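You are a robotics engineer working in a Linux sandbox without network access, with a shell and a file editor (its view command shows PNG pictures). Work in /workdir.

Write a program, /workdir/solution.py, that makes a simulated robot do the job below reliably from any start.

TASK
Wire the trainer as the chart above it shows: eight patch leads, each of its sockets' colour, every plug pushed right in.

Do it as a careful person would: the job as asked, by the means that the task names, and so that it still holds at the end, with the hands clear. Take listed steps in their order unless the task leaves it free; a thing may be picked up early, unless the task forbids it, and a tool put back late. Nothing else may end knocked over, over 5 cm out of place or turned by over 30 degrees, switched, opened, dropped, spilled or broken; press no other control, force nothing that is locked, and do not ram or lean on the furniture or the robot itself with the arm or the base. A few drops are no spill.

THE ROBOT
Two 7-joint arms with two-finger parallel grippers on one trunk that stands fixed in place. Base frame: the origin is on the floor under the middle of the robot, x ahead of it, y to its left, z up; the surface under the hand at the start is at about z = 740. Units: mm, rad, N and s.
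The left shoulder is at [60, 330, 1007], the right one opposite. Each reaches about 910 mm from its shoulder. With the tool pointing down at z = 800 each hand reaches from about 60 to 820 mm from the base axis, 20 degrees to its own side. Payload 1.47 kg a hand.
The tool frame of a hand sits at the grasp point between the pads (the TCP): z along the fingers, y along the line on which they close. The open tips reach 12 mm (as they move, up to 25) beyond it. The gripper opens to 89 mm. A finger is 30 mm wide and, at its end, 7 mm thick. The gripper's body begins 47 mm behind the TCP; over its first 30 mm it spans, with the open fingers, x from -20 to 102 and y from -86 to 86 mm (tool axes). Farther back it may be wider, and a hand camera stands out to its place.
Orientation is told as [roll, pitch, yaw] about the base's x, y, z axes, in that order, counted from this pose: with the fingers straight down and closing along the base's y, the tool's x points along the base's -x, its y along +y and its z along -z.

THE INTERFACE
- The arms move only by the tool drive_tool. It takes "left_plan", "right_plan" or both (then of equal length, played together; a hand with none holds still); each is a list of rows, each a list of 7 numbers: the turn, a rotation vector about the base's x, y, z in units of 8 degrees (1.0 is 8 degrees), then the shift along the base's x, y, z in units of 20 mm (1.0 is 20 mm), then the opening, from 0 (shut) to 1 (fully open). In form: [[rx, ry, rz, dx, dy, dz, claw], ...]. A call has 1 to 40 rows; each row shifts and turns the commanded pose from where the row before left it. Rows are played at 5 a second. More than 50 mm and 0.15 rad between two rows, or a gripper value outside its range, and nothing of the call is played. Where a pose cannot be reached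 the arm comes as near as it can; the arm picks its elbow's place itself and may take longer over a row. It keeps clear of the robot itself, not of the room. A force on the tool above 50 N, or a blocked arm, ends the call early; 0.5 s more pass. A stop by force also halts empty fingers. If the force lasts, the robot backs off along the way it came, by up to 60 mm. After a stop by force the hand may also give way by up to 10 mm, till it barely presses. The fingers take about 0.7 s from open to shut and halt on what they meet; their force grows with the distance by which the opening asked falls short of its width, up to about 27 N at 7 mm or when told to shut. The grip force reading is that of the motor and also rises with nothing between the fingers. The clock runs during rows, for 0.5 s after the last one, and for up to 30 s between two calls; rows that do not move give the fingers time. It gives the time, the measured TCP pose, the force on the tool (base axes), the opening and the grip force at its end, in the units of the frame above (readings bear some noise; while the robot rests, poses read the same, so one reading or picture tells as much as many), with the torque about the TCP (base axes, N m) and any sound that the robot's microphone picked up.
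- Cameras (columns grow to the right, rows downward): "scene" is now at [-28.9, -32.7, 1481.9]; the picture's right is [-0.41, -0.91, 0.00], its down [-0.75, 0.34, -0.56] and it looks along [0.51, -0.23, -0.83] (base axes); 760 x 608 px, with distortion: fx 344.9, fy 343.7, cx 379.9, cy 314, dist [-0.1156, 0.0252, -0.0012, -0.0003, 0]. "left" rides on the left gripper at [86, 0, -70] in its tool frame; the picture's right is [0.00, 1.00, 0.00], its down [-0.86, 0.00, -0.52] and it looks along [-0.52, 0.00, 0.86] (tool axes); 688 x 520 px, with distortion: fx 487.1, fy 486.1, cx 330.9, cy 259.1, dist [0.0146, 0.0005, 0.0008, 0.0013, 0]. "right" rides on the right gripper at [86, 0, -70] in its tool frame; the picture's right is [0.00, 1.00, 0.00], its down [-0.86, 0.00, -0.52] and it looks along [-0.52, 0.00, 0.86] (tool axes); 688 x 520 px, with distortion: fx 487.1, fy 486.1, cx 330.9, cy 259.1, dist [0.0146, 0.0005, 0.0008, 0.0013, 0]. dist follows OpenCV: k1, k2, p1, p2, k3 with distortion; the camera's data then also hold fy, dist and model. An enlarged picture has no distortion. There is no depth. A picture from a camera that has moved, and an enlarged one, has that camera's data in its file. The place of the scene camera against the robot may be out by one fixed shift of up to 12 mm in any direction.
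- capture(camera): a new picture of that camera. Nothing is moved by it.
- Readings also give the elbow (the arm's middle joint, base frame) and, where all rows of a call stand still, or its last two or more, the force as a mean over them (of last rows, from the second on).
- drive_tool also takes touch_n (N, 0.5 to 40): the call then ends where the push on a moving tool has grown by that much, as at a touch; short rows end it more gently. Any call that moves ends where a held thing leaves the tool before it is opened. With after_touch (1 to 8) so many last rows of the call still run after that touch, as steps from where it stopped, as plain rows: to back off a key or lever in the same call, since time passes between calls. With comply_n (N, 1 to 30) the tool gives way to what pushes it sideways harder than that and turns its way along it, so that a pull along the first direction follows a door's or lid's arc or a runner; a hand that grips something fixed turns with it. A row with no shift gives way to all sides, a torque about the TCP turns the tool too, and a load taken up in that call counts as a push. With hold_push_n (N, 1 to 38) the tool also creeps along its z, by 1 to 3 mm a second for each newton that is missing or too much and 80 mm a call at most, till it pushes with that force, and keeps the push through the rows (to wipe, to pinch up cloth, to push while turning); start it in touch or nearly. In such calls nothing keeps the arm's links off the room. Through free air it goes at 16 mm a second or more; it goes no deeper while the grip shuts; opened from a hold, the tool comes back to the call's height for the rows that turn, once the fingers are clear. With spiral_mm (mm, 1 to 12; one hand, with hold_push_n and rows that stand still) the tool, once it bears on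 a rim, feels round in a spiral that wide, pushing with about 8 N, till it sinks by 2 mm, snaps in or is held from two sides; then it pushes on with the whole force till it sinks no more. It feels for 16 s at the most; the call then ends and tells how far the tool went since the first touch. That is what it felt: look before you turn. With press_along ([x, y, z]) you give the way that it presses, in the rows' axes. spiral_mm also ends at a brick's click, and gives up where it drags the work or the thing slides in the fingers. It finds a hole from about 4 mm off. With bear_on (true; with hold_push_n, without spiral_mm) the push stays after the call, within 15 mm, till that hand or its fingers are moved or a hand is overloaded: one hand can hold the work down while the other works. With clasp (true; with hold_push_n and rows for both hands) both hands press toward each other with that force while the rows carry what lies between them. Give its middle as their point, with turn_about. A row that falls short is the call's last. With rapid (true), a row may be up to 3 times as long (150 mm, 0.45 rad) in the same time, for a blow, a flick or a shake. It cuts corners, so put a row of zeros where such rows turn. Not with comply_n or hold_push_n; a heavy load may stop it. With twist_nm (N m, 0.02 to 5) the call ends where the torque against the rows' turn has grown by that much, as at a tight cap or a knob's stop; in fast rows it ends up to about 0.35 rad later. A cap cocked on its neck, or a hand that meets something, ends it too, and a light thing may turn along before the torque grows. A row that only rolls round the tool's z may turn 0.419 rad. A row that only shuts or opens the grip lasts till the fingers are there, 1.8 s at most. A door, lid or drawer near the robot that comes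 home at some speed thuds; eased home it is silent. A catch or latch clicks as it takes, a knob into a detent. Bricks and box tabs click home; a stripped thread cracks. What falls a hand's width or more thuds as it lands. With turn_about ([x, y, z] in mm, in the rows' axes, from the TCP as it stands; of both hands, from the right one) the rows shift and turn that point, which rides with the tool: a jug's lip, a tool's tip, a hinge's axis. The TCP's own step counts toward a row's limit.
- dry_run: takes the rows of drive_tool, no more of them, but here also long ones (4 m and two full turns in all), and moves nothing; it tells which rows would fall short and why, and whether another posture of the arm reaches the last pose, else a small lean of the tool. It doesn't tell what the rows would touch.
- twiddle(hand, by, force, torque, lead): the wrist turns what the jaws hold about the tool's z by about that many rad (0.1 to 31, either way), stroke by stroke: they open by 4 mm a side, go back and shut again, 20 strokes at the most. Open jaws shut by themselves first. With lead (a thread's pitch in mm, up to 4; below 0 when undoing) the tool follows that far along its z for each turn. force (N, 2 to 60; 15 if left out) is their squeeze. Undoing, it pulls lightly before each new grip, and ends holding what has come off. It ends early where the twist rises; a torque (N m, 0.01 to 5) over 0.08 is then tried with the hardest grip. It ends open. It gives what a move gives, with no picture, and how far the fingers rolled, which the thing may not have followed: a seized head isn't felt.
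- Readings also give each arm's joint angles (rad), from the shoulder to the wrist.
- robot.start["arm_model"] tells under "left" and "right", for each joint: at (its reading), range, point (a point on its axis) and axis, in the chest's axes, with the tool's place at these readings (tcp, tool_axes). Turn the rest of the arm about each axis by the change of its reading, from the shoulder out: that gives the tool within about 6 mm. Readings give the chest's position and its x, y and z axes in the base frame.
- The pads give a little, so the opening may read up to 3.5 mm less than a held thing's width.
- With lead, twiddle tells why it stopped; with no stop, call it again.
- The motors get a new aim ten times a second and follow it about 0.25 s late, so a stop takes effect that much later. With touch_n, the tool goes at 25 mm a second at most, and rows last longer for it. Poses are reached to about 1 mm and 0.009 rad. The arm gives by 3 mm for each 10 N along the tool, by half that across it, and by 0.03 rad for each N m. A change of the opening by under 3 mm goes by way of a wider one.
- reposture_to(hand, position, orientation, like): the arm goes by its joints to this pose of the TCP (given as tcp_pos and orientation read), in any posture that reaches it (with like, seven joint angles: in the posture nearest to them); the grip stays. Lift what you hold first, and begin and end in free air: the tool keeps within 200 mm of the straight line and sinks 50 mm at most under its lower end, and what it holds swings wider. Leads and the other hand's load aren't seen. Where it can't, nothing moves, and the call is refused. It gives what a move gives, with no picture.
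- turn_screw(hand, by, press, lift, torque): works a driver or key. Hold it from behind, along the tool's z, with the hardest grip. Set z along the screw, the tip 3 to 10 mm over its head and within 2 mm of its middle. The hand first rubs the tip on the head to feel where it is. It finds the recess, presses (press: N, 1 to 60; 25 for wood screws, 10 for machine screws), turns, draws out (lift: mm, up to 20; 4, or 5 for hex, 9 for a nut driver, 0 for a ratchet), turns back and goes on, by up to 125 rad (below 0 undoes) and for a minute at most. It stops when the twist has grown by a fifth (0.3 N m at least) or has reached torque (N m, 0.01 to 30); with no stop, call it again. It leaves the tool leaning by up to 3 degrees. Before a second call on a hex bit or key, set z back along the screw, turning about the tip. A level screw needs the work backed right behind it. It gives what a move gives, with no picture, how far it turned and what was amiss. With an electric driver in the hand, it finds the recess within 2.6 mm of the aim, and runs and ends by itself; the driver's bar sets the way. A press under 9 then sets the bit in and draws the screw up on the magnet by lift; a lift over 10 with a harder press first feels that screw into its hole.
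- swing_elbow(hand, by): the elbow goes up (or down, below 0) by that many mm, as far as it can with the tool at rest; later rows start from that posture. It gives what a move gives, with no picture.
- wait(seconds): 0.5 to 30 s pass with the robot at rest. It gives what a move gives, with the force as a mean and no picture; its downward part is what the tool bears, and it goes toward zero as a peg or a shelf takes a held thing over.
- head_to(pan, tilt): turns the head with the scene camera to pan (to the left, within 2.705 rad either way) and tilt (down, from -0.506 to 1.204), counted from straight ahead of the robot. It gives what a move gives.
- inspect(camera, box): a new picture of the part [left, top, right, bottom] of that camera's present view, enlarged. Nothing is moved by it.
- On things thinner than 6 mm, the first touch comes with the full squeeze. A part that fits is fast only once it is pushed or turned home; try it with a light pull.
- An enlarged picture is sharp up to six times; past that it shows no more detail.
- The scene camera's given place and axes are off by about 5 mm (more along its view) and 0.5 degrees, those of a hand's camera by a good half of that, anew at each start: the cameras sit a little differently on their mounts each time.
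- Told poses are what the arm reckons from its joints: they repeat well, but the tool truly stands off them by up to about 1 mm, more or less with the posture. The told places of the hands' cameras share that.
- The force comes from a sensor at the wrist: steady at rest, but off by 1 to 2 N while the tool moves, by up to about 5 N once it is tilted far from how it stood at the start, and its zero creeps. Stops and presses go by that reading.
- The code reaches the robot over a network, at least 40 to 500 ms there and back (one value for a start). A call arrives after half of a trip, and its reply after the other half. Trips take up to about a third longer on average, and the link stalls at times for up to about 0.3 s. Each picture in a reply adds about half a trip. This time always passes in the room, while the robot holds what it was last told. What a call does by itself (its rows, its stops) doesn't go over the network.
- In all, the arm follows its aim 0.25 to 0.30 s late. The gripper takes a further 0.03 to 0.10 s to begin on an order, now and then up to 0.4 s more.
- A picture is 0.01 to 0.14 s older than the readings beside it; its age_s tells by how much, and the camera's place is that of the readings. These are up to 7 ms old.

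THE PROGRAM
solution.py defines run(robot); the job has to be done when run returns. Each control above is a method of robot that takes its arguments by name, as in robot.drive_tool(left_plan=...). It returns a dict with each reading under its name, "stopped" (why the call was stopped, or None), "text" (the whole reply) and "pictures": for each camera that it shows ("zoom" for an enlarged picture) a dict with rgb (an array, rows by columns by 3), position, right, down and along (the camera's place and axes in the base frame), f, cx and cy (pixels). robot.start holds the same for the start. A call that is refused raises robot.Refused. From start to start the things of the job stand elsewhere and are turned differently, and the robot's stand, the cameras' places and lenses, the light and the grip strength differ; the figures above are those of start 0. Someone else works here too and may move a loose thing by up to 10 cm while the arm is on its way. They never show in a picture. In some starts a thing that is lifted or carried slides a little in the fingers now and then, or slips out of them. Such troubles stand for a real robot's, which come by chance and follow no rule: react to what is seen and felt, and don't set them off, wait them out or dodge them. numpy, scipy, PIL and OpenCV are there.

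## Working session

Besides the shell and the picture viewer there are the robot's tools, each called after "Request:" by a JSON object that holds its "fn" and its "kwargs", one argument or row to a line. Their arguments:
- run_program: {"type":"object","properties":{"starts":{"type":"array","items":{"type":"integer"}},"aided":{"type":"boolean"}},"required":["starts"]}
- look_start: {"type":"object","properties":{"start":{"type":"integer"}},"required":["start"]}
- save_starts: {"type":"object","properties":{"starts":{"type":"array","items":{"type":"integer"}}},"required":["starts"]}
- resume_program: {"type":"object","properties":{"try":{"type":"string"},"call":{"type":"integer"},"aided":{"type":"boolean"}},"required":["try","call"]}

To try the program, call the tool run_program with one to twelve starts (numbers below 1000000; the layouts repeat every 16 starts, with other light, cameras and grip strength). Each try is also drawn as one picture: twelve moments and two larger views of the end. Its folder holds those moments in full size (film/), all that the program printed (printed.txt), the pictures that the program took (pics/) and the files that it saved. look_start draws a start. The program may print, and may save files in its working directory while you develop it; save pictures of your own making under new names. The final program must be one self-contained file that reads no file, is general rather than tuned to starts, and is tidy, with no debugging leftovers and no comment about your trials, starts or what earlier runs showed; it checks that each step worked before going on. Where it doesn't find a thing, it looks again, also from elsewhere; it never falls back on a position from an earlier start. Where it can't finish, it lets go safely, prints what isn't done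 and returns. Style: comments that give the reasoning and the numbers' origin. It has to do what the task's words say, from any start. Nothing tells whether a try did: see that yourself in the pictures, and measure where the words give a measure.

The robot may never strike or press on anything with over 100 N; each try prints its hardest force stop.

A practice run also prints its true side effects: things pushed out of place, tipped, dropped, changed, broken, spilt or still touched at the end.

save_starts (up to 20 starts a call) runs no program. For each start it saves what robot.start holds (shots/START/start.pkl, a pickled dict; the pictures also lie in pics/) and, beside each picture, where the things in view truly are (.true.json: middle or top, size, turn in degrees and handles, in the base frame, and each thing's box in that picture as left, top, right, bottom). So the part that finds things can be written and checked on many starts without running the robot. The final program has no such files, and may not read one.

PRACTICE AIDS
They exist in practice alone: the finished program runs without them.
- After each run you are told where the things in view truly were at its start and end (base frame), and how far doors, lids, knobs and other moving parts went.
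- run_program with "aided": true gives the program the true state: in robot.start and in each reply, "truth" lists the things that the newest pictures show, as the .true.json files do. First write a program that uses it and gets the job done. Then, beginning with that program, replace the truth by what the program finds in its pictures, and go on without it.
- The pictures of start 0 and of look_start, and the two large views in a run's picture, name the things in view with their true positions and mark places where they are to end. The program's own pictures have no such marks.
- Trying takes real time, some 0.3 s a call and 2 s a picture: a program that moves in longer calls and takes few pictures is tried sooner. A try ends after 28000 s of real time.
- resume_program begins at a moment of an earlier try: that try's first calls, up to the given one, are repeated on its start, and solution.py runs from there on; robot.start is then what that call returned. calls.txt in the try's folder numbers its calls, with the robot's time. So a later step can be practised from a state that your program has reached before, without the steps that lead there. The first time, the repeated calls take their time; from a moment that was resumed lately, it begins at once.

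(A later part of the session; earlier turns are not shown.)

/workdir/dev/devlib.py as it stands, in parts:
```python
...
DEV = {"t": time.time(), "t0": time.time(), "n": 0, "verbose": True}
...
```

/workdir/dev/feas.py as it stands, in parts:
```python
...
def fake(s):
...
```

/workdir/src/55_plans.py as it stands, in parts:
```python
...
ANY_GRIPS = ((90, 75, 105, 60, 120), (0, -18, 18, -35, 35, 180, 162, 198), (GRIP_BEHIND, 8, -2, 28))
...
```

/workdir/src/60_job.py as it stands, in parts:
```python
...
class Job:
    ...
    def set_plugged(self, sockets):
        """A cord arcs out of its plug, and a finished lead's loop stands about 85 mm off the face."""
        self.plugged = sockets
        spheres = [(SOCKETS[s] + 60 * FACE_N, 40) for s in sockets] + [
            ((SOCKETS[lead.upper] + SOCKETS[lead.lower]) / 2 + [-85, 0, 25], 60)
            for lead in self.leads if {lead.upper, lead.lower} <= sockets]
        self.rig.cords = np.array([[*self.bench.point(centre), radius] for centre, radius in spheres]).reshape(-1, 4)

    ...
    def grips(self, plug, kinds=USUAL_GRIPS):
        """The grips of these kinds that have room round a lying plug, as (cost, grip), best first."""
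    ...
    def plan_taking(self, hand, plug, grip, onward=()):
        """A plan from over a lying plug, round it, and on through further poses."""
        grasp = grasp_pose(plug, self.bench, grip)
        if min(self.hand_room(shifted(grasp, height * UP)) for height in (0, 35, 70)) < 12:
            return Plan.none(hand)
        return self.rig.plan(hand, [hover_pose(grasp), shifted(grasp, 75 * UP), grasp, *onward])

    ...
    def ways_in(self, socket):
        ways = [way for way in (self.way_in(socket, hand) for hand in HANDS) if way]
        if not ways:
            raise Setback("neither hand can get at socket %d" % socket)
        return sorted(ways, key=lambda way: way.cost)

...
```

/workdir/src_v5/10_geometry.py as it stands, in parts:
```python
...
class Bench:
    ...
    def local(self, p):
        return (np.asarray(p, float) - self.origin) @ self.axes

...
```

```bash
cd /workdir && cat src/55_plans.py && cat dev/lanes.py
```

```text
# The fingers meet a plug at 60 degrees: steeper, the gripper would touch the trainer's face when
# the plug is in; flatter, the camera would touch the bench when it is picked up.
SLANT = 60.0
GRIP_BEHIND = 19.0      # the fingertip's middle behind the plug's face: 6 mm spare at the socket
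OPEN, NARROW = 26.0, 18.5       # openings that fit between a lead's two plugs, and beside another lead
RELEASE = 17.0          # the opening that fits between sockets
CAGE = 13.7             # the opening in which a 13 mm plug lies free but can't turn
HANG = 287.0            # how far a plug is lifted when the lead's other pin leaves the bench
ARC = 26.0              # the cord arcs out of a level plug, and hangs this far behind its tail
READY = 150.0           # the height at which the hand has room to swivel over the bench
HEADINGS = (45, 0, 90)  # of a held plug as its lead is laid, in degrees from the wall
LOWER_ORDER = (11, 12, 13, 14, 15, 10, 9, 8)
PATIENCE = 12           # setbacks after which a lead is given up
DRAG = 70.0             # a plug dragged by a little more than its length lies in line with the pull

# How the fingers take a lying plug: at what angle to its pin, how far turned about the upright
# (180: with the camera over the pin), how far behind its face, and how wide open.
Grip = namedtuple("Grip", "slant twist behind opening", defaults=(SLANT, 0, GRIP_BEHIND, OPEN))
USUAL = Grip()
# Slants, twists and places along the plug. For a socket it has to sit in the fingers as usual. A steeper
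# grip keeps the camera well off the cord, and can be changed to that. Just to move a plug any will do.
USUAL_GRIPS = ([SLANT], [0], [GRIP_BEHIND])
STEEP_GRIPS = ((90, 75), (0, -18, 18, -35, 35), [GRIP_BEHIND])
ANY_GRIPS = ((90, 75, 105, 60, 120), (0, -18, 18, -35, 35, 180, 162, 198), (GRIP_BEHIND, 8, -2, 28))


def skew(grip):
    """By how much the closing fingers turn the plug, as they bring it square to themselves."""
    return (grip.twist + 90) % 180 - 90


def squared(grip):
    return grip._replace(twist=grip.twist - skew(grip))


def grasp_pose(plug, bench, grip=USUAL):
    """The tool's pose round a lying plug, with the lowest corner of its pads on the bench."""
    axes = turn(UP, grip.twist) @ hold_frame(plug.pin * [1, 1, 0], UP, grip.slant)
    tip = plug.at(grip.behind)
    tip[2] = bench.origin[2] + PAD_CORNER[0] * abs(axes[2, 0])
    return tip - PAD_CORNER[2] * axes[:, 2], axes


def bite(grip):
    """The length of a plug's body that the pads get between them. Leaning, they reach down to its
    middle only near their lowest corner."""
    lean = np.cos(np.radians(grip.slant))
    toward = np.array([max(-15, 15 - BODY_R / max(abs(lean), 0.01)), 15])
    ends = grip.behind + toward * np.copysign(1, lean) * np.cos(np.radians(grip.twist))
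    return np.ptp(np.clip(ends, 0, BODY_LEN + 3))


def askew(grip):
    """Whether the pads get too short a hold on a plug to bring it square to themselves."""
    return skew(grip) != 0 and bite(grip) < 20


def crowding(plug, grip=USUAL):
    """The square mm of cords, and of other plugs, where the fingers come down and close."""
    if plug.around is None:
        return 0.0, 0.0
    lean, half = np.cos(np.radians(grip.slant)), int(grip.opening / 2 + 8.5)      # a finger is 7 mm thick
    # Counted toward the pads' lowest corner, beyond which a leaning finger overhangs the bench.
    toward, aside = np.meshgrid(np.arange(-15, 16 + 12 * abs(lean)), np.arange(-half, half + 1.0))
    behind = toward * np.copysign(1, lean)
    c, s = np.cos(np.radians(grip.twist)), np.sin(np.radians(grip.twist))
    cells = tuple(np.rint([grip.behind + c * behind + s * aside, c * aside - s * behind]).astype(int) + AROUND)
    # Away from that corner the fingers slope up over a cord that lies flat.
    weight = np.where((15 - toward) * abs(lean) < 5, 1.0, 0.4)
    return float((plug.around[0][cells] * weight).sum()), float(plug.around[1][cells].sum())


def hover_pose(grasp):
    """From here the camera sees the plug ahead of the fingertips."""
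    return grasp[0] + 16 * UP - 80 * grasp[1][:, 2], grasp[1]


def shifted(pose, shift):
    return pose[0] + shift, pose[1]


def camera_room(bench, plug, socket):
    """How far to the side of the cord that arcs out of a socket the camera comes down, when its
    free plug is taken by the usual grip. Pressed down, the arc would shove the plug away."""
    position, axes = grasp_pose(plug, bench)
    fingers, camera = bench.local([position, position + axes @ Arm.CAMERA])[:, 1] - SOCKETS[socket, 1]
    return camera * np.sign(fingers)


def swing(bench, pin, goal):
    """The turn about the upright, in degrees, from one heading of a plug to another. Of two ways
    that are nearly as long it is the one by which the pin points away from the trainer, since by
    the other a plugged cord winds round the fingers."""
    first, last = (np.degrees(np.arctan2(-p @ bench.axes[:, 1], -p @ bench.axes[:, 0])) for p in (pin, goal))
    return last - first if abs(last - first) < 235 else (last - first + 180) % 360 - 180


def moving_poses(bench, plug, grip, place, last):
    """Lift a plug, carry it over and lower it till it is nearly at its place, with the hand as for the grip `last`."""
    lifted = shifted(grasp_pose(plug, bench, grip), 60 * UP - 15 * plug.pin)
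    target = grasp_pose(place, bench, last)
    over = shifted(target, 60 * UP)
    halfway = (lifted[0] + over[0]) / 2, turn(UP, (swing(bench, plug.pin, place.pin) - skew(grip)) / 2) @ lifted[1]
    return [lifted, halfway, over, shifted(target, 16 * UP)]


def lifting_poses(bench, plug, over):
    """Lift a lead by this plug: straight up at first, since the pin may be next to the trainer's side,
    then to over a point. A plug under the chart's corner is first drawn back from there."""
    grasp, pin = grasp_pose(plug, bench), usual_hold(None).at(-PIN_LEN)
    for back in (15, 45, 75, 105):
        poses = [shifted(grasp, height * UP - back * plug.pin) for height in ((170,) if back == 15 else (35, 170))]
        poses += [hanging_pose(bench, over, plug.pin, HANG + h) for h in (-60, 30)]
        path = line_of_poses(shifted(poses[-3], -60 * UP), poses[-3]) + line_of_poses(*poses[-3:-1]) + poses[-1:]
        if bench.gap(np.array([position + axes @ pin for position, axes in path])).min() > 8:
            return poses
    return None


def hanging_pose(bench, below, pin, height):
    """The tool's pose that holds a plug level along `pin`, with its cord hanging over a point."""
    return shifted(grasp_pose(Plug(None, below + (ARC + PLUG_LEN) * pin, pin), bench), height * UP)


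def laying_poses(bench, free, pin):
    """With the held plug along `pin`: lower the hanging one and drag it till it lies as `free`.
    Held 180 mm high, the cord is just taut 145 mm from the lying plug's tail."""
    touch = free.at(-PIN_LEN - DRAG)
    return [hanging_pose(bench, touch, pin, HANG + 30), hanging_pose(bench, touch, pin, HANG - 10),
            hanging_pose(bench, free.at(PLUG_LEN + 145), pin, 180)]


def lead_line(bench, socket, free):
    """About where a lead with one plug in lies: straight out from its socket, then round to the free plug."""
    root, tail = bench.point([-105, SOCKETS[socket, 1], 0]), free.at(PLUG_LEN)
    corner = bench.point([bench.local(tail)[0] - 10, SOCKETS[socket, 1], 0])
    t = np.linspace(0, 1, 24)[:, None]
    return np.vstack([(1 - t) ** 2 * root + 2 * t * (1 - t) * corner + t ** 2 * tail, free.at(np.arange(34, -16, -8))])


def nearest(points, others):
    """For each point, the distance to the nearest of the others."""
    return np.linalg.norm(points[:, None] - others, axis=2).min(1, initial=np.inf)


def as_held(plug, pose):
    """A plug in the axes of the tool."""
    return Plug(plug.colour, (plug.face - pose[0]) @ pose[1], plug.pin @ pose[1])


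def usual_hold(colour, grip=USUAL):
    """The plug in the tool's axes after a grip. The hand's camera shows it 1.4 mm nearer to the
    fingertips than its measures alone would put it."""
    plug = Plug(colour, (BODY_R - 1.4) * UP, [1, 0, 0])
    return as_held(plug, grasp_pose(plug, Bench(np.zeros(3), 0), squared(grip)))


def slant_of(held):
    return np.degrees(np.arctan2(-held.pin[0], held.pin[2]))


def pin_pose(held, tip, pin, back):
    """The tool's pose that puts the held plug's pin tip at a point, pointing along `pin`."""
    squaring = Rotation.from_rotvec(np.cross(held.pin, unit(held.pin * [1, 0, 1]))).as_matrix()
    axes = hold_frame(pin, back, slant_of(held)) @ squaring
    return tip - axes @ held.at(-PIN_LEN), axes


class WayIn:
    """How a hand comes to a socket: it leans over the face toward `back`, which is
    `azimuth` degrees from up the slope toward the left."""

    def __init__(self, bench, hand, socket, azimuth):
        self.bench, self.hand, self.socket, self.azimuth = bench, hand, socket, azimuth
        self.hole, self.out = bench.point(SOCKETS[socket]), bench.way(FACE_N)
        self.back = bench.way(turn(FACE_N, azimuth) @ FACE_UP)
        self.aside = np.cross(self.out, self.back)
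        self.plan, self.cost = None, 0.0        # the arm's plan, from the entry in and out again

    def pose(self, held, out, back=0.0, aside=0.0):
        """The tool's pose with the pin's tip so many mm from the socket's mouth."""
        return pin_pose(held, self.hole + out * self.out + back * self.back + aside * self.aside,
                        -self.out, self.back)

    def standoff(self, held, aside=0.0):
        """Here the camera sees the socket past the plug, and bare face behind the plug."""
        return self.pose(held, 25, 42, aside + (0 if self.socket < 8 else -8 * np.sign(self.azimuth)))

    def entry(self):
        """Where the way in begins: above the plugs that are in, and the arcs of their cords."""
        held = usual_hold(None)
        position, axes = self.standoff(held)
        height = self.bench.local(position + axes @ held.at(-PIN_LEN))[2]
        return position + self.bench.way([-40, 0, (192 if self.socket < 8 else 130) - height]), axes

    def ready(self, plug):
        """Before the hand swivels to the entry, it holds its plug level in front of the trainer,
        between the socket and a lying plug."""
        x, y, _ = self.bench.local(plug.at(PLUG_LEN))
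        return self.bench.point([min(x, -150), (2 * SOCKETS[self.socket, 1] + y) / 3, 0])

    def way_out(self, pose):
        """Back along the fingers to where the plug can be seen, then clear of the cords."""
        seen = shifted(pose, -55 * pose[1][:, 2])
        return [seen, shifted(seen, 35 * self.back + 35 * self.out + 45 * UP)]

    def in_and_out(self, held):
        seated = self.pose(held, -PIN_LEN)
        return [self.standoff(held), seated, *self.way_out(seated)]

    def room(self, plugged):
        """How far the opening fingers stay from the plugs in other sockets."""
        if not plugged:
            return np.inf
        heights = np.arange(0, PLUG_LEN + 1, 3.0)
        position, axes = self.pose(usual_hold(None), -PIN_LEN)
        x, y, z = ((self.bench.point(SOCKETS[list(plugged), None] + heights[:, None] * FACE_N) - position) @ axes).T
        # Half the gripper's width along the tool, from pictures: pad, finger, its joint, knuckles.
        half = RELEASE / 2 + np.interp(z, [-47, -30, -20, -16, 7, 9], [42, 20, 20, 13.5, 13.5, 7])
        gaps = np.array([np.abs(x) - np.where(z > -47, 15, 20), np.abs(y) - half, z - PAD_CORNER[2]])
        radius = np.interp(heights, [BODY_LEN, PLUG_LEN], [BODY_R, TAIL_R])[:, None]
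        return (np.linalg.norm(np.maximum(gaps, 0), axis=0) - radius).min()


class Litter:
    """What the newest pictures showed lying on the bench: a map for each colour, and the plugs."""

    CELL = 2.0

    def __init__(self):
        self.corner = np.array([BENCH_FRONT - 30, -660.0])
        x, y = np.meshgrid(np.arange(self.corner[0], BENCH_BACK, self.CELL),
                           np.arange(self.corner[1], -self.corner[1], self.CELL), indexing="ij")
        self.cells = np.stack([x, y, np.full_like(x, 3.0)], -1)
        self.maps = {colour: np.zeros(x.shape, bool) for colour in COLOURS}
        self.plugs = []

    def note(self, view, bench, plugged):
        """Take in a picture. Returns the plugs that it shows."""
        free = 1 - hidden_mask(view, bench, plugged)
        free[[0, -1]] = free[:, [0, -1]] = 0
        plane = bench.point(self.cells)
        seen = (view.sample(free, plane) > 0) & (np.linalg.norm(plane - view.eye, axis=2) < 700)
        for colour, chance in view.colours().items():
            self.maps[colour][seen] = view.sample(chance, plane)[seen] > 0.25
        found = lying_plugs(view, bench, plugged)
        for plug in found:
            plug.around = surroundings(view, plug, found)
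        self.plugs = found + [p for p in self.plugs
                              if not seen[self.index(bench, p.at(np.array([-5, 20, 45])))].all()
                              and all(np.linalg.norm(p.at(15) - q.at(15)) > 12 for q in found)]
        return found

    def index(self, bench, points):
        k = np.rint((bench.local(points)[..., :2] - self.corner) / self.CELL).astype(int)
        return tuple(np.moveaxis(np.clip(k, 0, np.array(self.cells.shape[:2]) - 1), -1, 0))

    def joined(self, bench, plug):
        """The cells that its colour runs on to from a plug, and the other plugs there, nearest first."""
        # Grown by a cell or two, a cord is still in one piece where another one crosses it.
        parts = ndimage.label(ndimage.binary_dilation(self.maps[plug.colour], iterations=2))[0]
        mine = np.isin(parts, parts[self.index(bench, plug.at(np.arange(5, 40, 5)))]) & (parts > 0)
        others = [p for p in self.plugs if p.colour == plug.colour and mine[self.index(bench, p.at(15))]
                  and np.linalg.norm(p.at(15) - plug.at(15)) > 12]
        return mine, sorted(others, key=lambda p: np.linalg.norm(p.face - plug.face))

    def without(self, bench, plug, mates=1):
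        """The litter as it will be once a plug's lead is lifted, with `mates` more plugs on the bench."""
        (cells, others), rest = self.joined(bench, plug), copy.copy(self)
        # More plugs than that mean that another lead touches this one, and can't be told from it.
        if len(others) <= mates:
            rest.maps = {**self.maps, plug.colour: self.maps[plug.colour] & ~cells}
        rest.plugs = [p for p in self.plugs if p not in others[:mates] and not p.matches(plug)]
        return rest

    def add(self, bench, plug):
        """Enter a plug that has been laid down but not yet seen."""
        self.maps[plug.colour][self.index(bench, plug.at(np.arange(-PIN_LEN, 100, self.CELL)))] = True

    def room(self, colours=COLOURS):
        """For each cell, the distance to the nearest lead."""
        return cv2.distanceTransform(1 - np.any([self.maps[c] for c in colours], axis=0).astype(np.uint8),
                                     cv2.DIST_L2, 3).clip(0, 500) * self.CELL


exec(open('/workdir/dev/feas.py').read())
DEV['file']='/dev/null'
ims=[]
C={'red':(0,0,255),'green':(0,160,0),'yellow':(0,200,220),'blue':(255,0,0)}
for s in map(int,sys.argv[2:]):
    job=fake(s); b=job.bench; out=[]; t=time.time()
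    job.change_grip=job.take=job.go=job.put_down=job.carry=lambda *a,**k:None; job.rig.aim={h:(np.zeros(3),np.eye(3)) for h in HANDS}
    P2=lambda p:(int(450-b.local(p)[1]),int(200-b.local(p)[0]))
    im=np.full((460,900,3),255,np.uint8); cv2.rectangle(im,(450-184,80),(450+184,268),(128,128,128),1); cv2.line(im,(0,455),(900,455),(0,0,0))
    for c,m in job.litter.maps.items():
        for q in job.litter.cells[m]: cv2.circle(im,P2(b.point(q)),1,C[c])
    for p in job.litter.plugs: cv2.line(im,P2(p.at(5)),P2(p.at(28)),C[p.colour],12)
    drawn={}; W=lambda w:f"{w.hand[0].upper()}{w.azimuth}({w.cost:.0f})"
    while job.next_lead():
        lead=job.next_lead(); upper,lower=lead.upper,lead.lower
        if job.anchor(lead) is not None:
            ways=job.ways_in(upper); f0=lead.free; L0=job.litter; c=job.take_as_it_lies(f0,ways,lower)
            if c: out.append(f"T{upper}:{W(c[1])}")
            else:
                berths=job.berths(lead,job.litter.without(b,f0,0)); c=job.take_by_berth(lead,ways,berths)
                if c: out.append(f"T{upper}:[berth {W(c[1])} {np.round(b.local(f0.face)[:2])}->{np.round(b.local(c[0].face)[:2])}]".replace(". ",",").replace(".","").replace(" ","")); cv2.line(im,P2(c[0].at(0)),P2(c[0].at(42)),(0,0,0),2)
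                else:
                    r=job.move_plug(f0,berths,lambda p: any(job.plan_carrying(p,w,lower).cost<6 for w in ways))
                    out.append(f"T{upper}:[MOVE {np.round(b.local(f0.face)[:2])}->{r and np.round(b.local(r.face)[:2])}]")
                lead.free=f0; job.litter=L0
            job.litter.maps[lead.colour][drawn[lower]]=False; job.litter.plugs=[p for p in job.litter.plugs if p is not lead.free]; job.set_plugged(job.plugged|{upper}); continue
        try: ways=job.ways_in(lower)
        except Setback: ways=[]
        second=job.ways_in(upper)
        c=sorted([p for p in job.litter.plugs if p.colour==cols[lower] and not job.owned(p) and (job.bench.local(p.face)[1]>0)==(lower<12)],key=job.awkwardness)
        ch=job.choose_laying(lead,c,ways,second); tag=""
        if c and not ch:
            for p in c:
                pl=job.move_plug(p,job.places(p),lambda place: any(job.plan_lead(lead,place,w,second) for w in ways))
                if pl:
                    job.litter=job.litter.without(b,p); ch=job.choose_laying(lead,[pl],ways,second); tag="mv"; cv2.line(im,P2(p.face),P2(pl.face),(128,128,128),1); break
        if ch:
            p,g,w,r=ch; job.litter=job.litter.without(job.bench,p); cv2.putText(im,str(lower),P2(p.at(-25)),0,0.45,(0,0,0),1); lead.free=r.free
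            hd=round(np.degrees(np.arctan2(*(r.lay[0][1]@usual_hold(None).pin)[1::-1])))
            out.append(f"B{lower-8}:{tag}{W(w)}{r.cost:.0f}/{r.plan.cost:.0f}h{hd}"+(f"t{g.twist}" if g.twist else ""))
        else:
            if c: job.litter=job.litter.without(job.bench,c[0])
            lead.free=job.lanes(lead,ways[0],job.litter)[0][1]; out.append(f"B{lower-8}:NONE({len(c)};{','.join(map(W,ways))})")
        f=lead.free; line=lead_line(b,lower,f); pts=np.vstack([np.linspace(u,v,12) for u,v in zip(line,line[1:])])
        drawn[lower]=job.litter.index(b,pts); job.litter.maps[lead.colour][drawn[lower]]=True
        cv2.line(im,P2(f.at(0)),P2(f.at(42)),(255,0,255),3); cv2.polylines(im,[np.array([P2(q) for q in line])],False,(255,0,255),1); cv2.putText(im,f"{lower}",P2(f.at(0)),0,0.45,(255,0,255),1)
        job.begun.append(lead); job.litter.plugs.append(f); job.set_plugged(job.plugged|{lower})
    print(s," ".join(out),f"{time.time()-t:.0f}s",flush=True)
    cv2.putText(im,str(s),(60,130),0,1,(0,0,0),2); ims.append(im[100:,50:850])
cv2.imwrite('/workdir/tmp/'+sys.argv[1],np.vstack([np.hstack(ims[i:i+2]) for i in range(0,len(ims),2)]))
```

```bash
cd /workdir && cat src/50_rig.py
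```

```text
class Setback(Exception):
    """A step didn't work. The job then gets clear, looks again and goes on from what it finds."""


class Plan:
    """Ways for an arm through a line of poses: the postures in which they begin and end, and the
    cost of the worst posture on each. `pose` is the last pose, `cost` that of the best way."""

    def __init__(self, hand, first, last, costs, pose):
        self.hand, self.first, self.last, self.costs, self.pose = hand, first, last, costs, pose
        self.cost = costs.min(initial=np.inf)

    @classmethod
    def none(cls, hand):
        return cls(hand, np.zeros((0, 7)), np.zeros((0, 7)), np.zeros(0), None)


class Rig:
    """The robot's controls, in terms of poses (position, axes) and postures."""

    def __init__(self, robot):
        self.robot, self.now = robot, dict(robot.start)
        self.arms = {h: Arm(robot.start, h) for h in HANDS}
        self.claw = {h: float(np.clip(self.width(h) / FULL_OPEN, 0, 1)) for h in HANDS}
        self.aim = {h: self.pose(h) for h in HANDS}     # the commanded poses, from which rows count
        self.parked = set()
        self.bench = None
        self.cords = np.zeros((0, 4))       # spheres round the plugged leads, which free travel keeps off
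        self.sounds = ""                    # what has been heard since this was last emptied
        self.rng = np.random.default_rng(2)
        self.mounts = {}
        for hand in HANDS:
            picture = self.picture(hand)
            self.mounts[hand] = Mount(picture, self.pose(hand))
            self.mounts[hand].learn(picture, self.width(hand))

    def call(self, name, **args):
        try:
            reply = getattr(self.robot, name)(**args)
        except self.robot.Refused as refusal:
            DEV_log("refused", refusal)  # DEV
            raise Setback("%s was refused: %s" % (name, refusal))
        self.now.update(reply)
        self.sounds += "".join(line for line in reply["text"].splitlines() if line.startswith("heard"))
        DEV_call(self, name, args, reply)  # DEV
        return reply

    def pose(self, hand):
        return (np.array(self.now[hand + "_tcp_pos"], float),
                Rotation.from_euler("xyz", self.now[hand + "_orientation"]).as_matrix() @ TOOL_DOWN)

    def joints(self, hand):
        return np.array(self.now[hand + "_joint angles"], float)

    def width(self, hand):
        return self.now[hand + "_grip_width"]

    def force(self, hand):
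        return np.array(self.now[hand + "_ft_force"], float)

    def picture(self, camera):
        return self.call("capture", camera=camera)["pictures"][camera]

    def look(self, hand):
        picture, mount = self.picture(hand), self.mounts[hand]
        if not mount.known and self.width(hand) > FULL_OPEN - 3:
            mount.learn(picture, self.width(hand))
        return mount.view(picture, self.pose(hand), self.width(hand))

    def zoom(self, box):
        return View(self.call("inspect", camera="scene", box=[int(b) for b in box])["pictures"]["zoom"])

    def drive(self, hand, poses, speed=150.0, opening=None, rest=0, gently=False, **options):
        """Move the tool along straight lines through the poses, at about `speed` mm/s; `gently`, so
        that a hanging lead doesn't swing. Returns False if the move was stopped."""
        if opening is not None:
            self.claw[hand] = float(np.clip(opening / FULL_OPEN, 0, 1))
        path = [self.aim[hand]]
        for goal in poses:
            path += line_of_poses(path[-1], goal, min(speed / 5, 45), min(speed / 1100 + 0.02, 0.14))
        path = (eased(path) if gently else path) + path[-1:] * rest
        for part in (path[k:k + 41] for k in range(0, len(path) - 1, 40)):
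            rows = [[*(Rotation.from_matrix(b[1] @ a[1].T).as_rotvec(degrees=True) / 8).tolist(),
                     *((b[0] - a[0]) / 20).tolist(), self.claw[hand]] for a, b in zip(part, part[1:])]
            reply = self.call("drive_tool", **{hand + "_plan": rows}, **options)
            self.aim[hand] = part[-1]
            if "on the row's line" in reply["text"]:
                # After a touch the commanded pose stays on the way, as far along as the tool got.
                fine = part[:1] + [p for a, b in zip(part, part[1:]) for p in line_of_poses(a, b, 0.2)]
                self.aim[hand] = min(fine, key=lambda p: np.linalg.norm(p[0] - self.pose(hand)[0]))
            elif reply["stopped"] or "now the measured" in reply["text"]:
                self.aim[hand] = self.pose(hand)
            DEV_err(self, hand)  # DEV
            if reply["stopped"]:
                return False
        return True

    def grip(self, hand, opening):
        self.drive(hand, [], opening=opening, rest=1)

    def reposture(self, hand, q):
        """Go to a posture by the joints. False if the robot refuses."""
        position, axes = self.arms[hand].pose(q)
        try:
            reply = self.call("reposture_to", hand=hand, position=position.tolist(), like=list(map(float, q)),
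                              orientation=Rotation.from_matrix(axes @ TOOL_DOWN).as_euler("xyz").tolist())
        except Setback:
            return False
        self.aim[hand] = self.pose(hand) if reply["stopped"] else (position, axes)
        DEV_err(self, hand)  # DEV
        if reply["stopped"]:
            raise Setback("the %s arm was stopped: %s" % (hand, reply["stopped"]))
        return True

    def gaps(self, hand, Q, travelling=False):
        """Clearance of the links and of the hand. A plan for later leaves out an arm that will be
        parked by then. In free travel there is a third one, from the plugged cords."""
        arm, other = self.arms[hand], self.arms[OTHER[hand]].bulk(self.joints(OTHER[hand]))
        if not travelling:
            return arm.clearance(Q, self.bench, other if OTHER[hand] in self.parked else None)
        cords = np.linalg.norm(arm.balls(Q)[:, :, None] - self.cords[:, :3], axis=3) - self.cords[:, 3] - arm.radii[:, None]
        return np.array([*arm.clearance(Q, self.bench, other), cords.min((1, 2), initial=1e3)])

    def posture_cost(self, hand, Q, hand_gap):
        links, tool = self.gaps(hand, Q)
        cost = self.arms[hand].strain(Q) + np.clip(40 - links, 0, None) / 15
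        return np.where((links > 8) & (tool > hand_gap), cost, np.inf)

    def plan(self, hand, poses, hand_gap=2.0, keep=20):
        """The ways in which an arm can carry its tool along straight lines through the poses."""
        Q = self.arms[hand].postures(poses[0], self.joints(hand))
        costs, chosen = self.posture_cost(hand, Q, hand_gap) if len(Q) else np.zeros(0), []
        for k in np.argsort(costs):
            if np.isfinite(costs[k]) and all(np.abs(Q[k] - Q[j]).max() > 0.3 for j in chosen):
                chosen.append(k)
        chosen = chosen[:keep]
        return self.extend(Plan(hand, Q[chosen], Q[chosen], costs[chosen], poses[0]), poses[1:], hand_gap)

    def extend(self, plan, poses, hand_gap=2.0):
        """The ways of a plan that get on through further poses."""
        for pose in poses:
            if not len(plan.costs):
                break
            steps, good = self.arms[plan.hand].follow(plan.last, line_of_poses(plan.pose, pose, 35, 0.2))
            along = self.posture_cost(plan.hand, steps.reshape(-1, 7), hand_gap).reshape(steps.shape[:2])
            costs = np.maximum(plan.costs, along.max(0))
            good &= np.isfinite(costs)
            plan = Plan(plan.hand, plan.first[good], steps[-1][good], costs[good], pose)
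        return plan

    def swivel_costs(self, starts, plan, anchor):
        """What it costs to go from each of some postures to each beginning of a plan by turning all
        joints evenly, with a plug in hand whose cord ends at `anchor`. The tool must keep near the
        straight way and turn little more than it has to, else the cord winds round the fingers."""
        share, shape = np.linspace(0, 1, 9)[:, None], (len(starts), len(plan.first), 9)
        Q = starts[:, None, None] + (plan.first - starts[:, None])[:, :, None] * share
        tcp, axes = (v.reshape(shape + v.shape[1:]) for v in self.arms[plan.hand].chain(Q.reshape(-1, 7))[:2])

        def angles(A, B):
            return np.arccos(np.clip(((A * B).sum((-2, -1)) - 1) / 2, -1, 1))

        held = usual_hold(None)
        stray = np.linalg.norm(tcp - tcp[:, :, :1] * (1 - share) - tcp[:, :, -1:] * share, axis=3).max(2)
        detour = angles(axes[:, :, 1:], axes[:, :, :-1]).sum(2) - angles(axes[:, :, 0], axes[:, :, -1])
        stretch = np.linalg.norm(tcp + axes @ held.at(PLUG_LEN) - anchor, axis=3).max(2)
        height = self.bench.gap(tcp + axes @ held.at(-PIN_LEN)).min(2)
        costs = (stray / 80) ** 2 + (detour / 0.6) ** 2 + np.clip(stretch - 230, 0, None) / 10 + np.clip(65 - height, 0, None) / 6
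        costs[(costs > 12) | (stretch > CORD_LEN - 5) | (axes[..., 2, 2].max(2) > 0.2)] = np.inf
        near = np.isfinite(costs)
        if near.any():
            links, tool = self.gaps(plan.hand, Q[near].reshape(-1, 7))
            costs[near] += np.where(((links > 8) & (tool > 12)).reshape(-1, 9).all(1), 0, np.inf)
        return costs + plan.costs

    def link(self, plan, following, anchor):
        """The ways of a plan from whose end the arm can swivel on into another plan."""
        if max(plan.cost, following.cost) == np.inf:
            return Plan.none(plan.hand)
        costs = np.maximum(plan.costs, self.swivel_costs(plan.last, following, anchor).min(1))
        good = np.isfinite(costs)
        return Plan(plan.hand, plan.first[good], plan.last[good], costs[good], following.pose)

    def swivel(self, plan, anchor):
        """Turn the hand, with a plug in it, to the beginning of a plan."""
        hand = plan.hand
        for _ in range(8):
            costs = self.swivel_costs(self.joints(hand)[None], plan, anchor)[0]
            goal = plan.first[costs.argmin()]
            DEV_log("swivel", round(costs.min(), 1), round(plan.costs[costs.argmin()], 1), self.joints(hand), goal)  # DEV
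            if costs.min() == np.inf:
                break
            share = self.approach(hand, goal)
            if share == 1 and np.abs(self.joints(hand) - goal).max() < 0.6:
                return
            # Where reposture_to won't go, the tool is driven over the first third of the way.
            if not share and not self.drive(hand, [self.arms[hand].pose(q) for q in np.linspace(self.joints(hand), goal, 10)[1:4]]):
                break
        raise Setback("the %s hand can't be turned with the lead in it" % hand)

    def effort(self, hand, Q):
        """A cost for the way from the present posture: the big joints count most."""
        return np.linalg.norm((Q - self.joints(hand)) * [1, 1, 0.8, 0.8, 0.5, 0.5, 0.35], axis=-1)

    def route(self, hand, stops):
        """Postures to pass on the way to the last of `stops`, each reached by turning all joints evenly:
        these stops if that way is clear, else others. None if no way is found."""
        arm, start, goal = self.arms[hand], self.joints(hand), stops[-1]
        ends = np.array([start, goal])
        end_gaps, end_places = self.gaps(hand, ends, True), arm.chain(ends)[0]

        def clear(A, B):
            n = int(np.abs(B - A).max() / 0.12) + 3
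            Q = (A + (B - A) * np.linspace(0, 1, n)[:, None, None]).reshape(-1, 7)
            # The links keep 15 mm clear, the hand 35 and all 65 from cords, except near ends that are closer.
            away = np.linalg.norm(arm.chain(Q)[0][:, None] - end_places, axis=2)
            needed = np.minimum([[15], [35], [65]], (end_gaps[:, None] - 3 + np.maximum(away - 30, 0) / 6).min(2))
            return (self.gaps(hand, Q, True) > needed).all(0).reshape(n, -1).all(0)

        if clear(start[None], goal[None])[0]:
            return [goal]
        if clear(np.array([start] + stops[:-1]), np.array(stops)).all():
            return stops
        for spread in (0.2, 0.35, 0.6, 0.6, 1.0, 1.0):
            # Postures strewn about the straight way; one, or two in turn, are tried as a detour.
            share = self.rng.uniform(0.1, 0.9, (400, 1))
            via = np.clip(start + (goal - start) * share + self.rng.normal(size=(400, 7)) * spread,
                          arm.limits[:, 0] + 0.15, arm.limits[:, 1] - 0.15)
            via = via[clear(via, via)]
            via = via[np.argsort(np.linalg.norm(via - start, axis=1) + np.linalg.norm(via - goal, axis=1))[:60]]
            if not len(via):
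                continue
            first, last = clear(start[None], via), clear(via, goal[None])
            if (first & last).any():
                return [via[(first & last).argmax()], goal]
            pairs = np.array([(a, b) for a in via[first][:10] for b in via[last][:10]])
            if len(pairs):
                linked = clear(pairs[:, 0], pairs[:, 1])
                if linked.any():
                    return [*pairs[linked.argmax()], goal]
        return None

    def travel(self, hand, goals, costs):
        """Go through free air to the best of these postures that has a way to it. False if none has.
        The arm may end a move in another posture than it was asked to, so the rest of the way is
        checked anew after each."""
        for k in np.argsort(costs + 0.7 * self.effort(hand, goals))[:4]:
            stops = [goals[k]]
            for _ in range(10):
                stops = self.route(hand, stops)
                share = stops and self.approach(hand, stops[0])
                if share == 1 and len(stops) == 1 and np.abs(self.joints(hand) - goals[k]).max() < 0.6:
                    return True
                if not share or share == 1 and len(stops) == 1:
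                    break
                stops = stops[int(share):]
        return False

    def approach(self, hand, q):
        """Go all the way to a posture, else half or a quarter of it. Returns that share, or 0.
        reposture_to strays from an even turn of the joints where that takes the tool 200 mm off
        the straight line or 50 mm under it."""
        start = self.joints(hand)
        if np.abs(q - start).max() < 0.02:
            return 1
        for share in (1, 0.5, 0.25):
            end = start + share * (q - start)
            path = self.arms[hand].chain(np.linspace(start, end, 11))[0]
            stray = np.linalg.norm(path - np.linspace(path[0], path[-1], 11), axis=1).max()
            if stray < 170 and path[:, 2].min() > path[[0, -1], 2].min() - 40 and self.reposture(hand, end):
                return share
        return 0

    def reach(self, hand, options):
        """Travel to the best of [(pose, cost)] in free air."""
        goals, costs = np.zeros((0, 7)), np.zeros(0)
        for pose, extra in sorted(options, key=lambda o: o[1]):
            if len(goals) and (costs + 0.7 * self.effort(hand, goals)).min() < extra + 0.7:
                break
            plan = self.plan(hand, [pose], 30, keep=5)
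            if len(plan.costs):
                clear = (self.gaps(hand, plan.first, True) > [[8], [8], [50]]).all(0)
                goals, costs = np.vstack([goals, plan.first[clear]]), np.r_[costs, plan.costs[clear] + extra]
        return self.travel(hand, goals, costs)

    def look_at(self, hand, target, distance, tilts=(15, 30, 45), swing=20):
        """A picture of a point from above, tilted toward the wall by one of `tilts`, or None."""
        mount, options = self.mounts[hand], []
        for tilt, turned in itertools.product(tilts, (0, -swing, swing, -2 * swing, 2 * swing)):
            way = turn(UP, turned) @ self.bench.way([1, 0, 0])
            along = np.sin(np.radians(tilt)) * way - np.cos(np.radians(tilt)) * UP
            right = np.cross(UP, way)
            axes = np.column_stack([right, np.cross(along, right), along]) @ mount.axes.T
            options.append(((target - along * distance - axes @ mount.eye, axes),
                            abs(tilt - tilts[0]) / 20 + abs(turned) / 25))
        if not self.reach(hand, options):
            return None
        # Wide open, the fingers leave the middle of the picture free.
        if self.claw[hand] < 1:
            self.grip(hand, FULL_OPEN)
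        view = self.look(hand)
        self.grip(hand, OPEN)
        return view
```

```bash
cd /workdir && cp -r src src_v6 && cat dev/feas.py && time python dev/lanes.py a.png 15 3 2>&1 | tail -5
```

```text
exec(open('/workdir/dev/off.py').read())
B=pickle.load(open('/workdir/tmp/benches.pkl','rb')); P=pickle.load(open('/workdir/tmp/plugs.pkl','rb'))
PAIRS=[(0,9),(1,8),(2,11),(3,13),(4,10),(5,14),(6,15),(7,12)]
def fake(s):
    st=start(s); _R=Rig.__init__; Rig.__init__=lambda *a:None; job=Job(None); Rig.__init__=_R; rig=job.rig
    rig.now=dict(st); rig.arms={h:Arm(st,h) for h in HANDS}; rig.parked=set(); rig.cords=np.zeros((0,4)); rig.bench=Bench([*B[s][0][:2],740],B[s][1]); rig.aim={}
    job.colours=cols; job.leads=[Lead(u,l,cols[l]) for u,l in PAIRS]
    plugs=[Plug(*p) for side in P[s] for p in side]
    job.litter.plugs=plugs
    for p in plugs:
        m=min((q for q in plugs if q is not p and q.colour==p.colour),key=lambda q:abs(np.linalg.norm(q.face-p.face)-38)+50*(1-q.pin@p.pin))
        pts=np.vstack([p.at(np.arange(-10,150,1.0)),np.linspace(p.at(150),m.at(150),40)])
        for o in (-2,0,2): job.litter.maps[p.colour][job.litter.index(job.bench,pts+[o,0,0])]=True
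    return job
15 B3:L80(0)7/5h-45 B4:R-80(0)7/3h90 B5:R-80(0)9/6h90 T3:R-55(1) B6:R-80(0)4/6h90 T5:R-47(1) B7:R-80(0)4/6h90 T6:R-47(1) T7:[berthR-47(1)[-195,-133]->[-195,-208]] B2:L80(0)9/4h-45 T4:[berthL40(2)[-195,-79]->[-165,280]] T2:L47(1) B1:L80(0)3/3h-45 B0:NONE(2;L80(0)) T1:L47(1) T0:L55(1) 33s
3 B3:L80(0)8/5h-44 B4:R-80(0)8/3h46 B5:R-80(0)6/6h91 T3:R-55(1) B6:R-80(0)5/6h91 T5:R-47(1) B7:mvR-80(0)4/6h91 T6:R-47(1) T7:R-47(1) B2:L80(0)9/4h-44 T4:L40(2) T2:[berthL47(1)[-195,-121]->[-216,-145]] B1:L80(0)3/3h-44 B0:mvL80(0)2/3h-44 T1:L47(1) T0:L55(1) 37s
real	1m11.067s
user	1m8.296s
sys	0m0.131s
```

```bash
cd /workdir && cat > tmp/t20.py <<'EOF'
exec(open('/workdir/dev/feas.py').read())
DEV['file']='/dev/null'
for s in (15,3):
    job=fake(s); b=job.bench
    job.set_plugged({11,12,13,14,15,10,9,3,5,6,7,4,2})
    job.litter.plugs=[p for p in job.litter.plugs if p.colour=='blue']
    for c in job.litter.maps:
        if c!='blue': job.litter.maps[c][:]=False
    lead=[l for l in job.leads if l.lower==8][0]
    ways=job.ways_in(8); seconds=job.ways_in(1)
    print(s,b.origin,[(w.hand,w.azimuth,w.cost) for w in ways+seconds])
    for p in job.litter.plugs:
        print(' plug',b.local(p.face).round(),p.pin.round(2),p.face.round())
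        for cost,grip in job.grips(p,ANY_GRIPS)+job.grips(p):
            c=job.plan_taking('left',p,grip).cost
            if c<20: print('    ',tuple(grip),round(cost,1),round(c,1))
EOF
python tmp/t20.py
```

```text
15 [655.47 158.69 740.  ] [('left', 80, np.float64(0.0)), ('left', 47, np.float64(0.8303013539054878))]
 plug [152. 249.   6.] [-0.48 -0.88  0.  ] [807. 408. 746.]
 plug [119. 267.   6.] [-0.48 -0.88  0.  ] [774. 426. 746.]
3 [653.55 159.47 740.  ] [('left', 80, np.float64(0.0)), ('left', 47, np.float64(0.7817099197895414))]
 plug [ 44. 275.   6.] [-0.14 -0.99  0.  ] [695. 435. 746.]
     (90, 0, 19.0, 26.0) 0.0 0.0
     (75, 0, 19.0, 26.0) 0.5 0.3
     (105, 0, 19.0, 26.0) 0.5 0.6
     (90, 180, 19.0, 26.0) 1.0 0.0
     (90, -18, 19.0, 36.8) 1.5 0.0
     (90, 18, 19.0, 36.8) 1.5 0.0
     (105, 180, 19.0, 26.0) 1.5 0.3
     (75, -18, 19.0, 36.8) 2.0 3.1
     (75, 18, 19.0, 36.8) 2.0 0.0
     (105, -18, 19.0, 36.8) 2.0 0.0
     (105, 18, 19.0, 36.8) 2.0 0.9
     (90, 162, 19.0, 36.8) 2.5 0.0
     (90, 198, 19.0, 36.8) 2.5 0.0
     (90, -35, 19.0, 47.0) 2.9 0.0
     (90, 35, 19.0, 47.0) 2.9 0.0
     (105, 162, 19.0, 36.8) 3.0 3.1
     (105, 198, 19.0, 36.8) 3.0 0.0
     (75, 35, 19.0, 47.0) 3.4 0.0
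     (105, -35, 19.0, 47.0) 3.4 0.0
     (105, 35, 19.0, 47.0) 3.4 1.5
     (60, 18, 19.0, 36.8) 4.5 0.0
     (120, 198, 19.0, 36.8) 5.5 0.0
     (60, 35, 19.0, 47.0) 5.9 0.0
 plug [ 81. 268.   6.] [-0.14 -0.99  0.  ] [732. 429. 746.]
     (90, 0, 19.0, 26.0) 0.0 0.4
     (90, -18, 19.0, 36.8) 1.5 0.3
     (90, 18, 19.0, 36.8) 1.5 0.3
     (75, 18, 19.0, 36.8) 2.0 0.5
     (90, 162, 19.0, 36.8) 2.5 0.2
     (90, -35, 19.0, 47.0) 2.9 0.3
     (90, 35, 19.0, 47.0) 2.9 0.3
     (75, 35, 19.0, 47.0) 3.4 0.0
     (60, 18, 19.0, 36.8) 4.5 1.8
     (120, 198, 19.0, 36.8) 5.5 1.9
     (60, 35, 19.0, 47.0) 5.9 0.0
```

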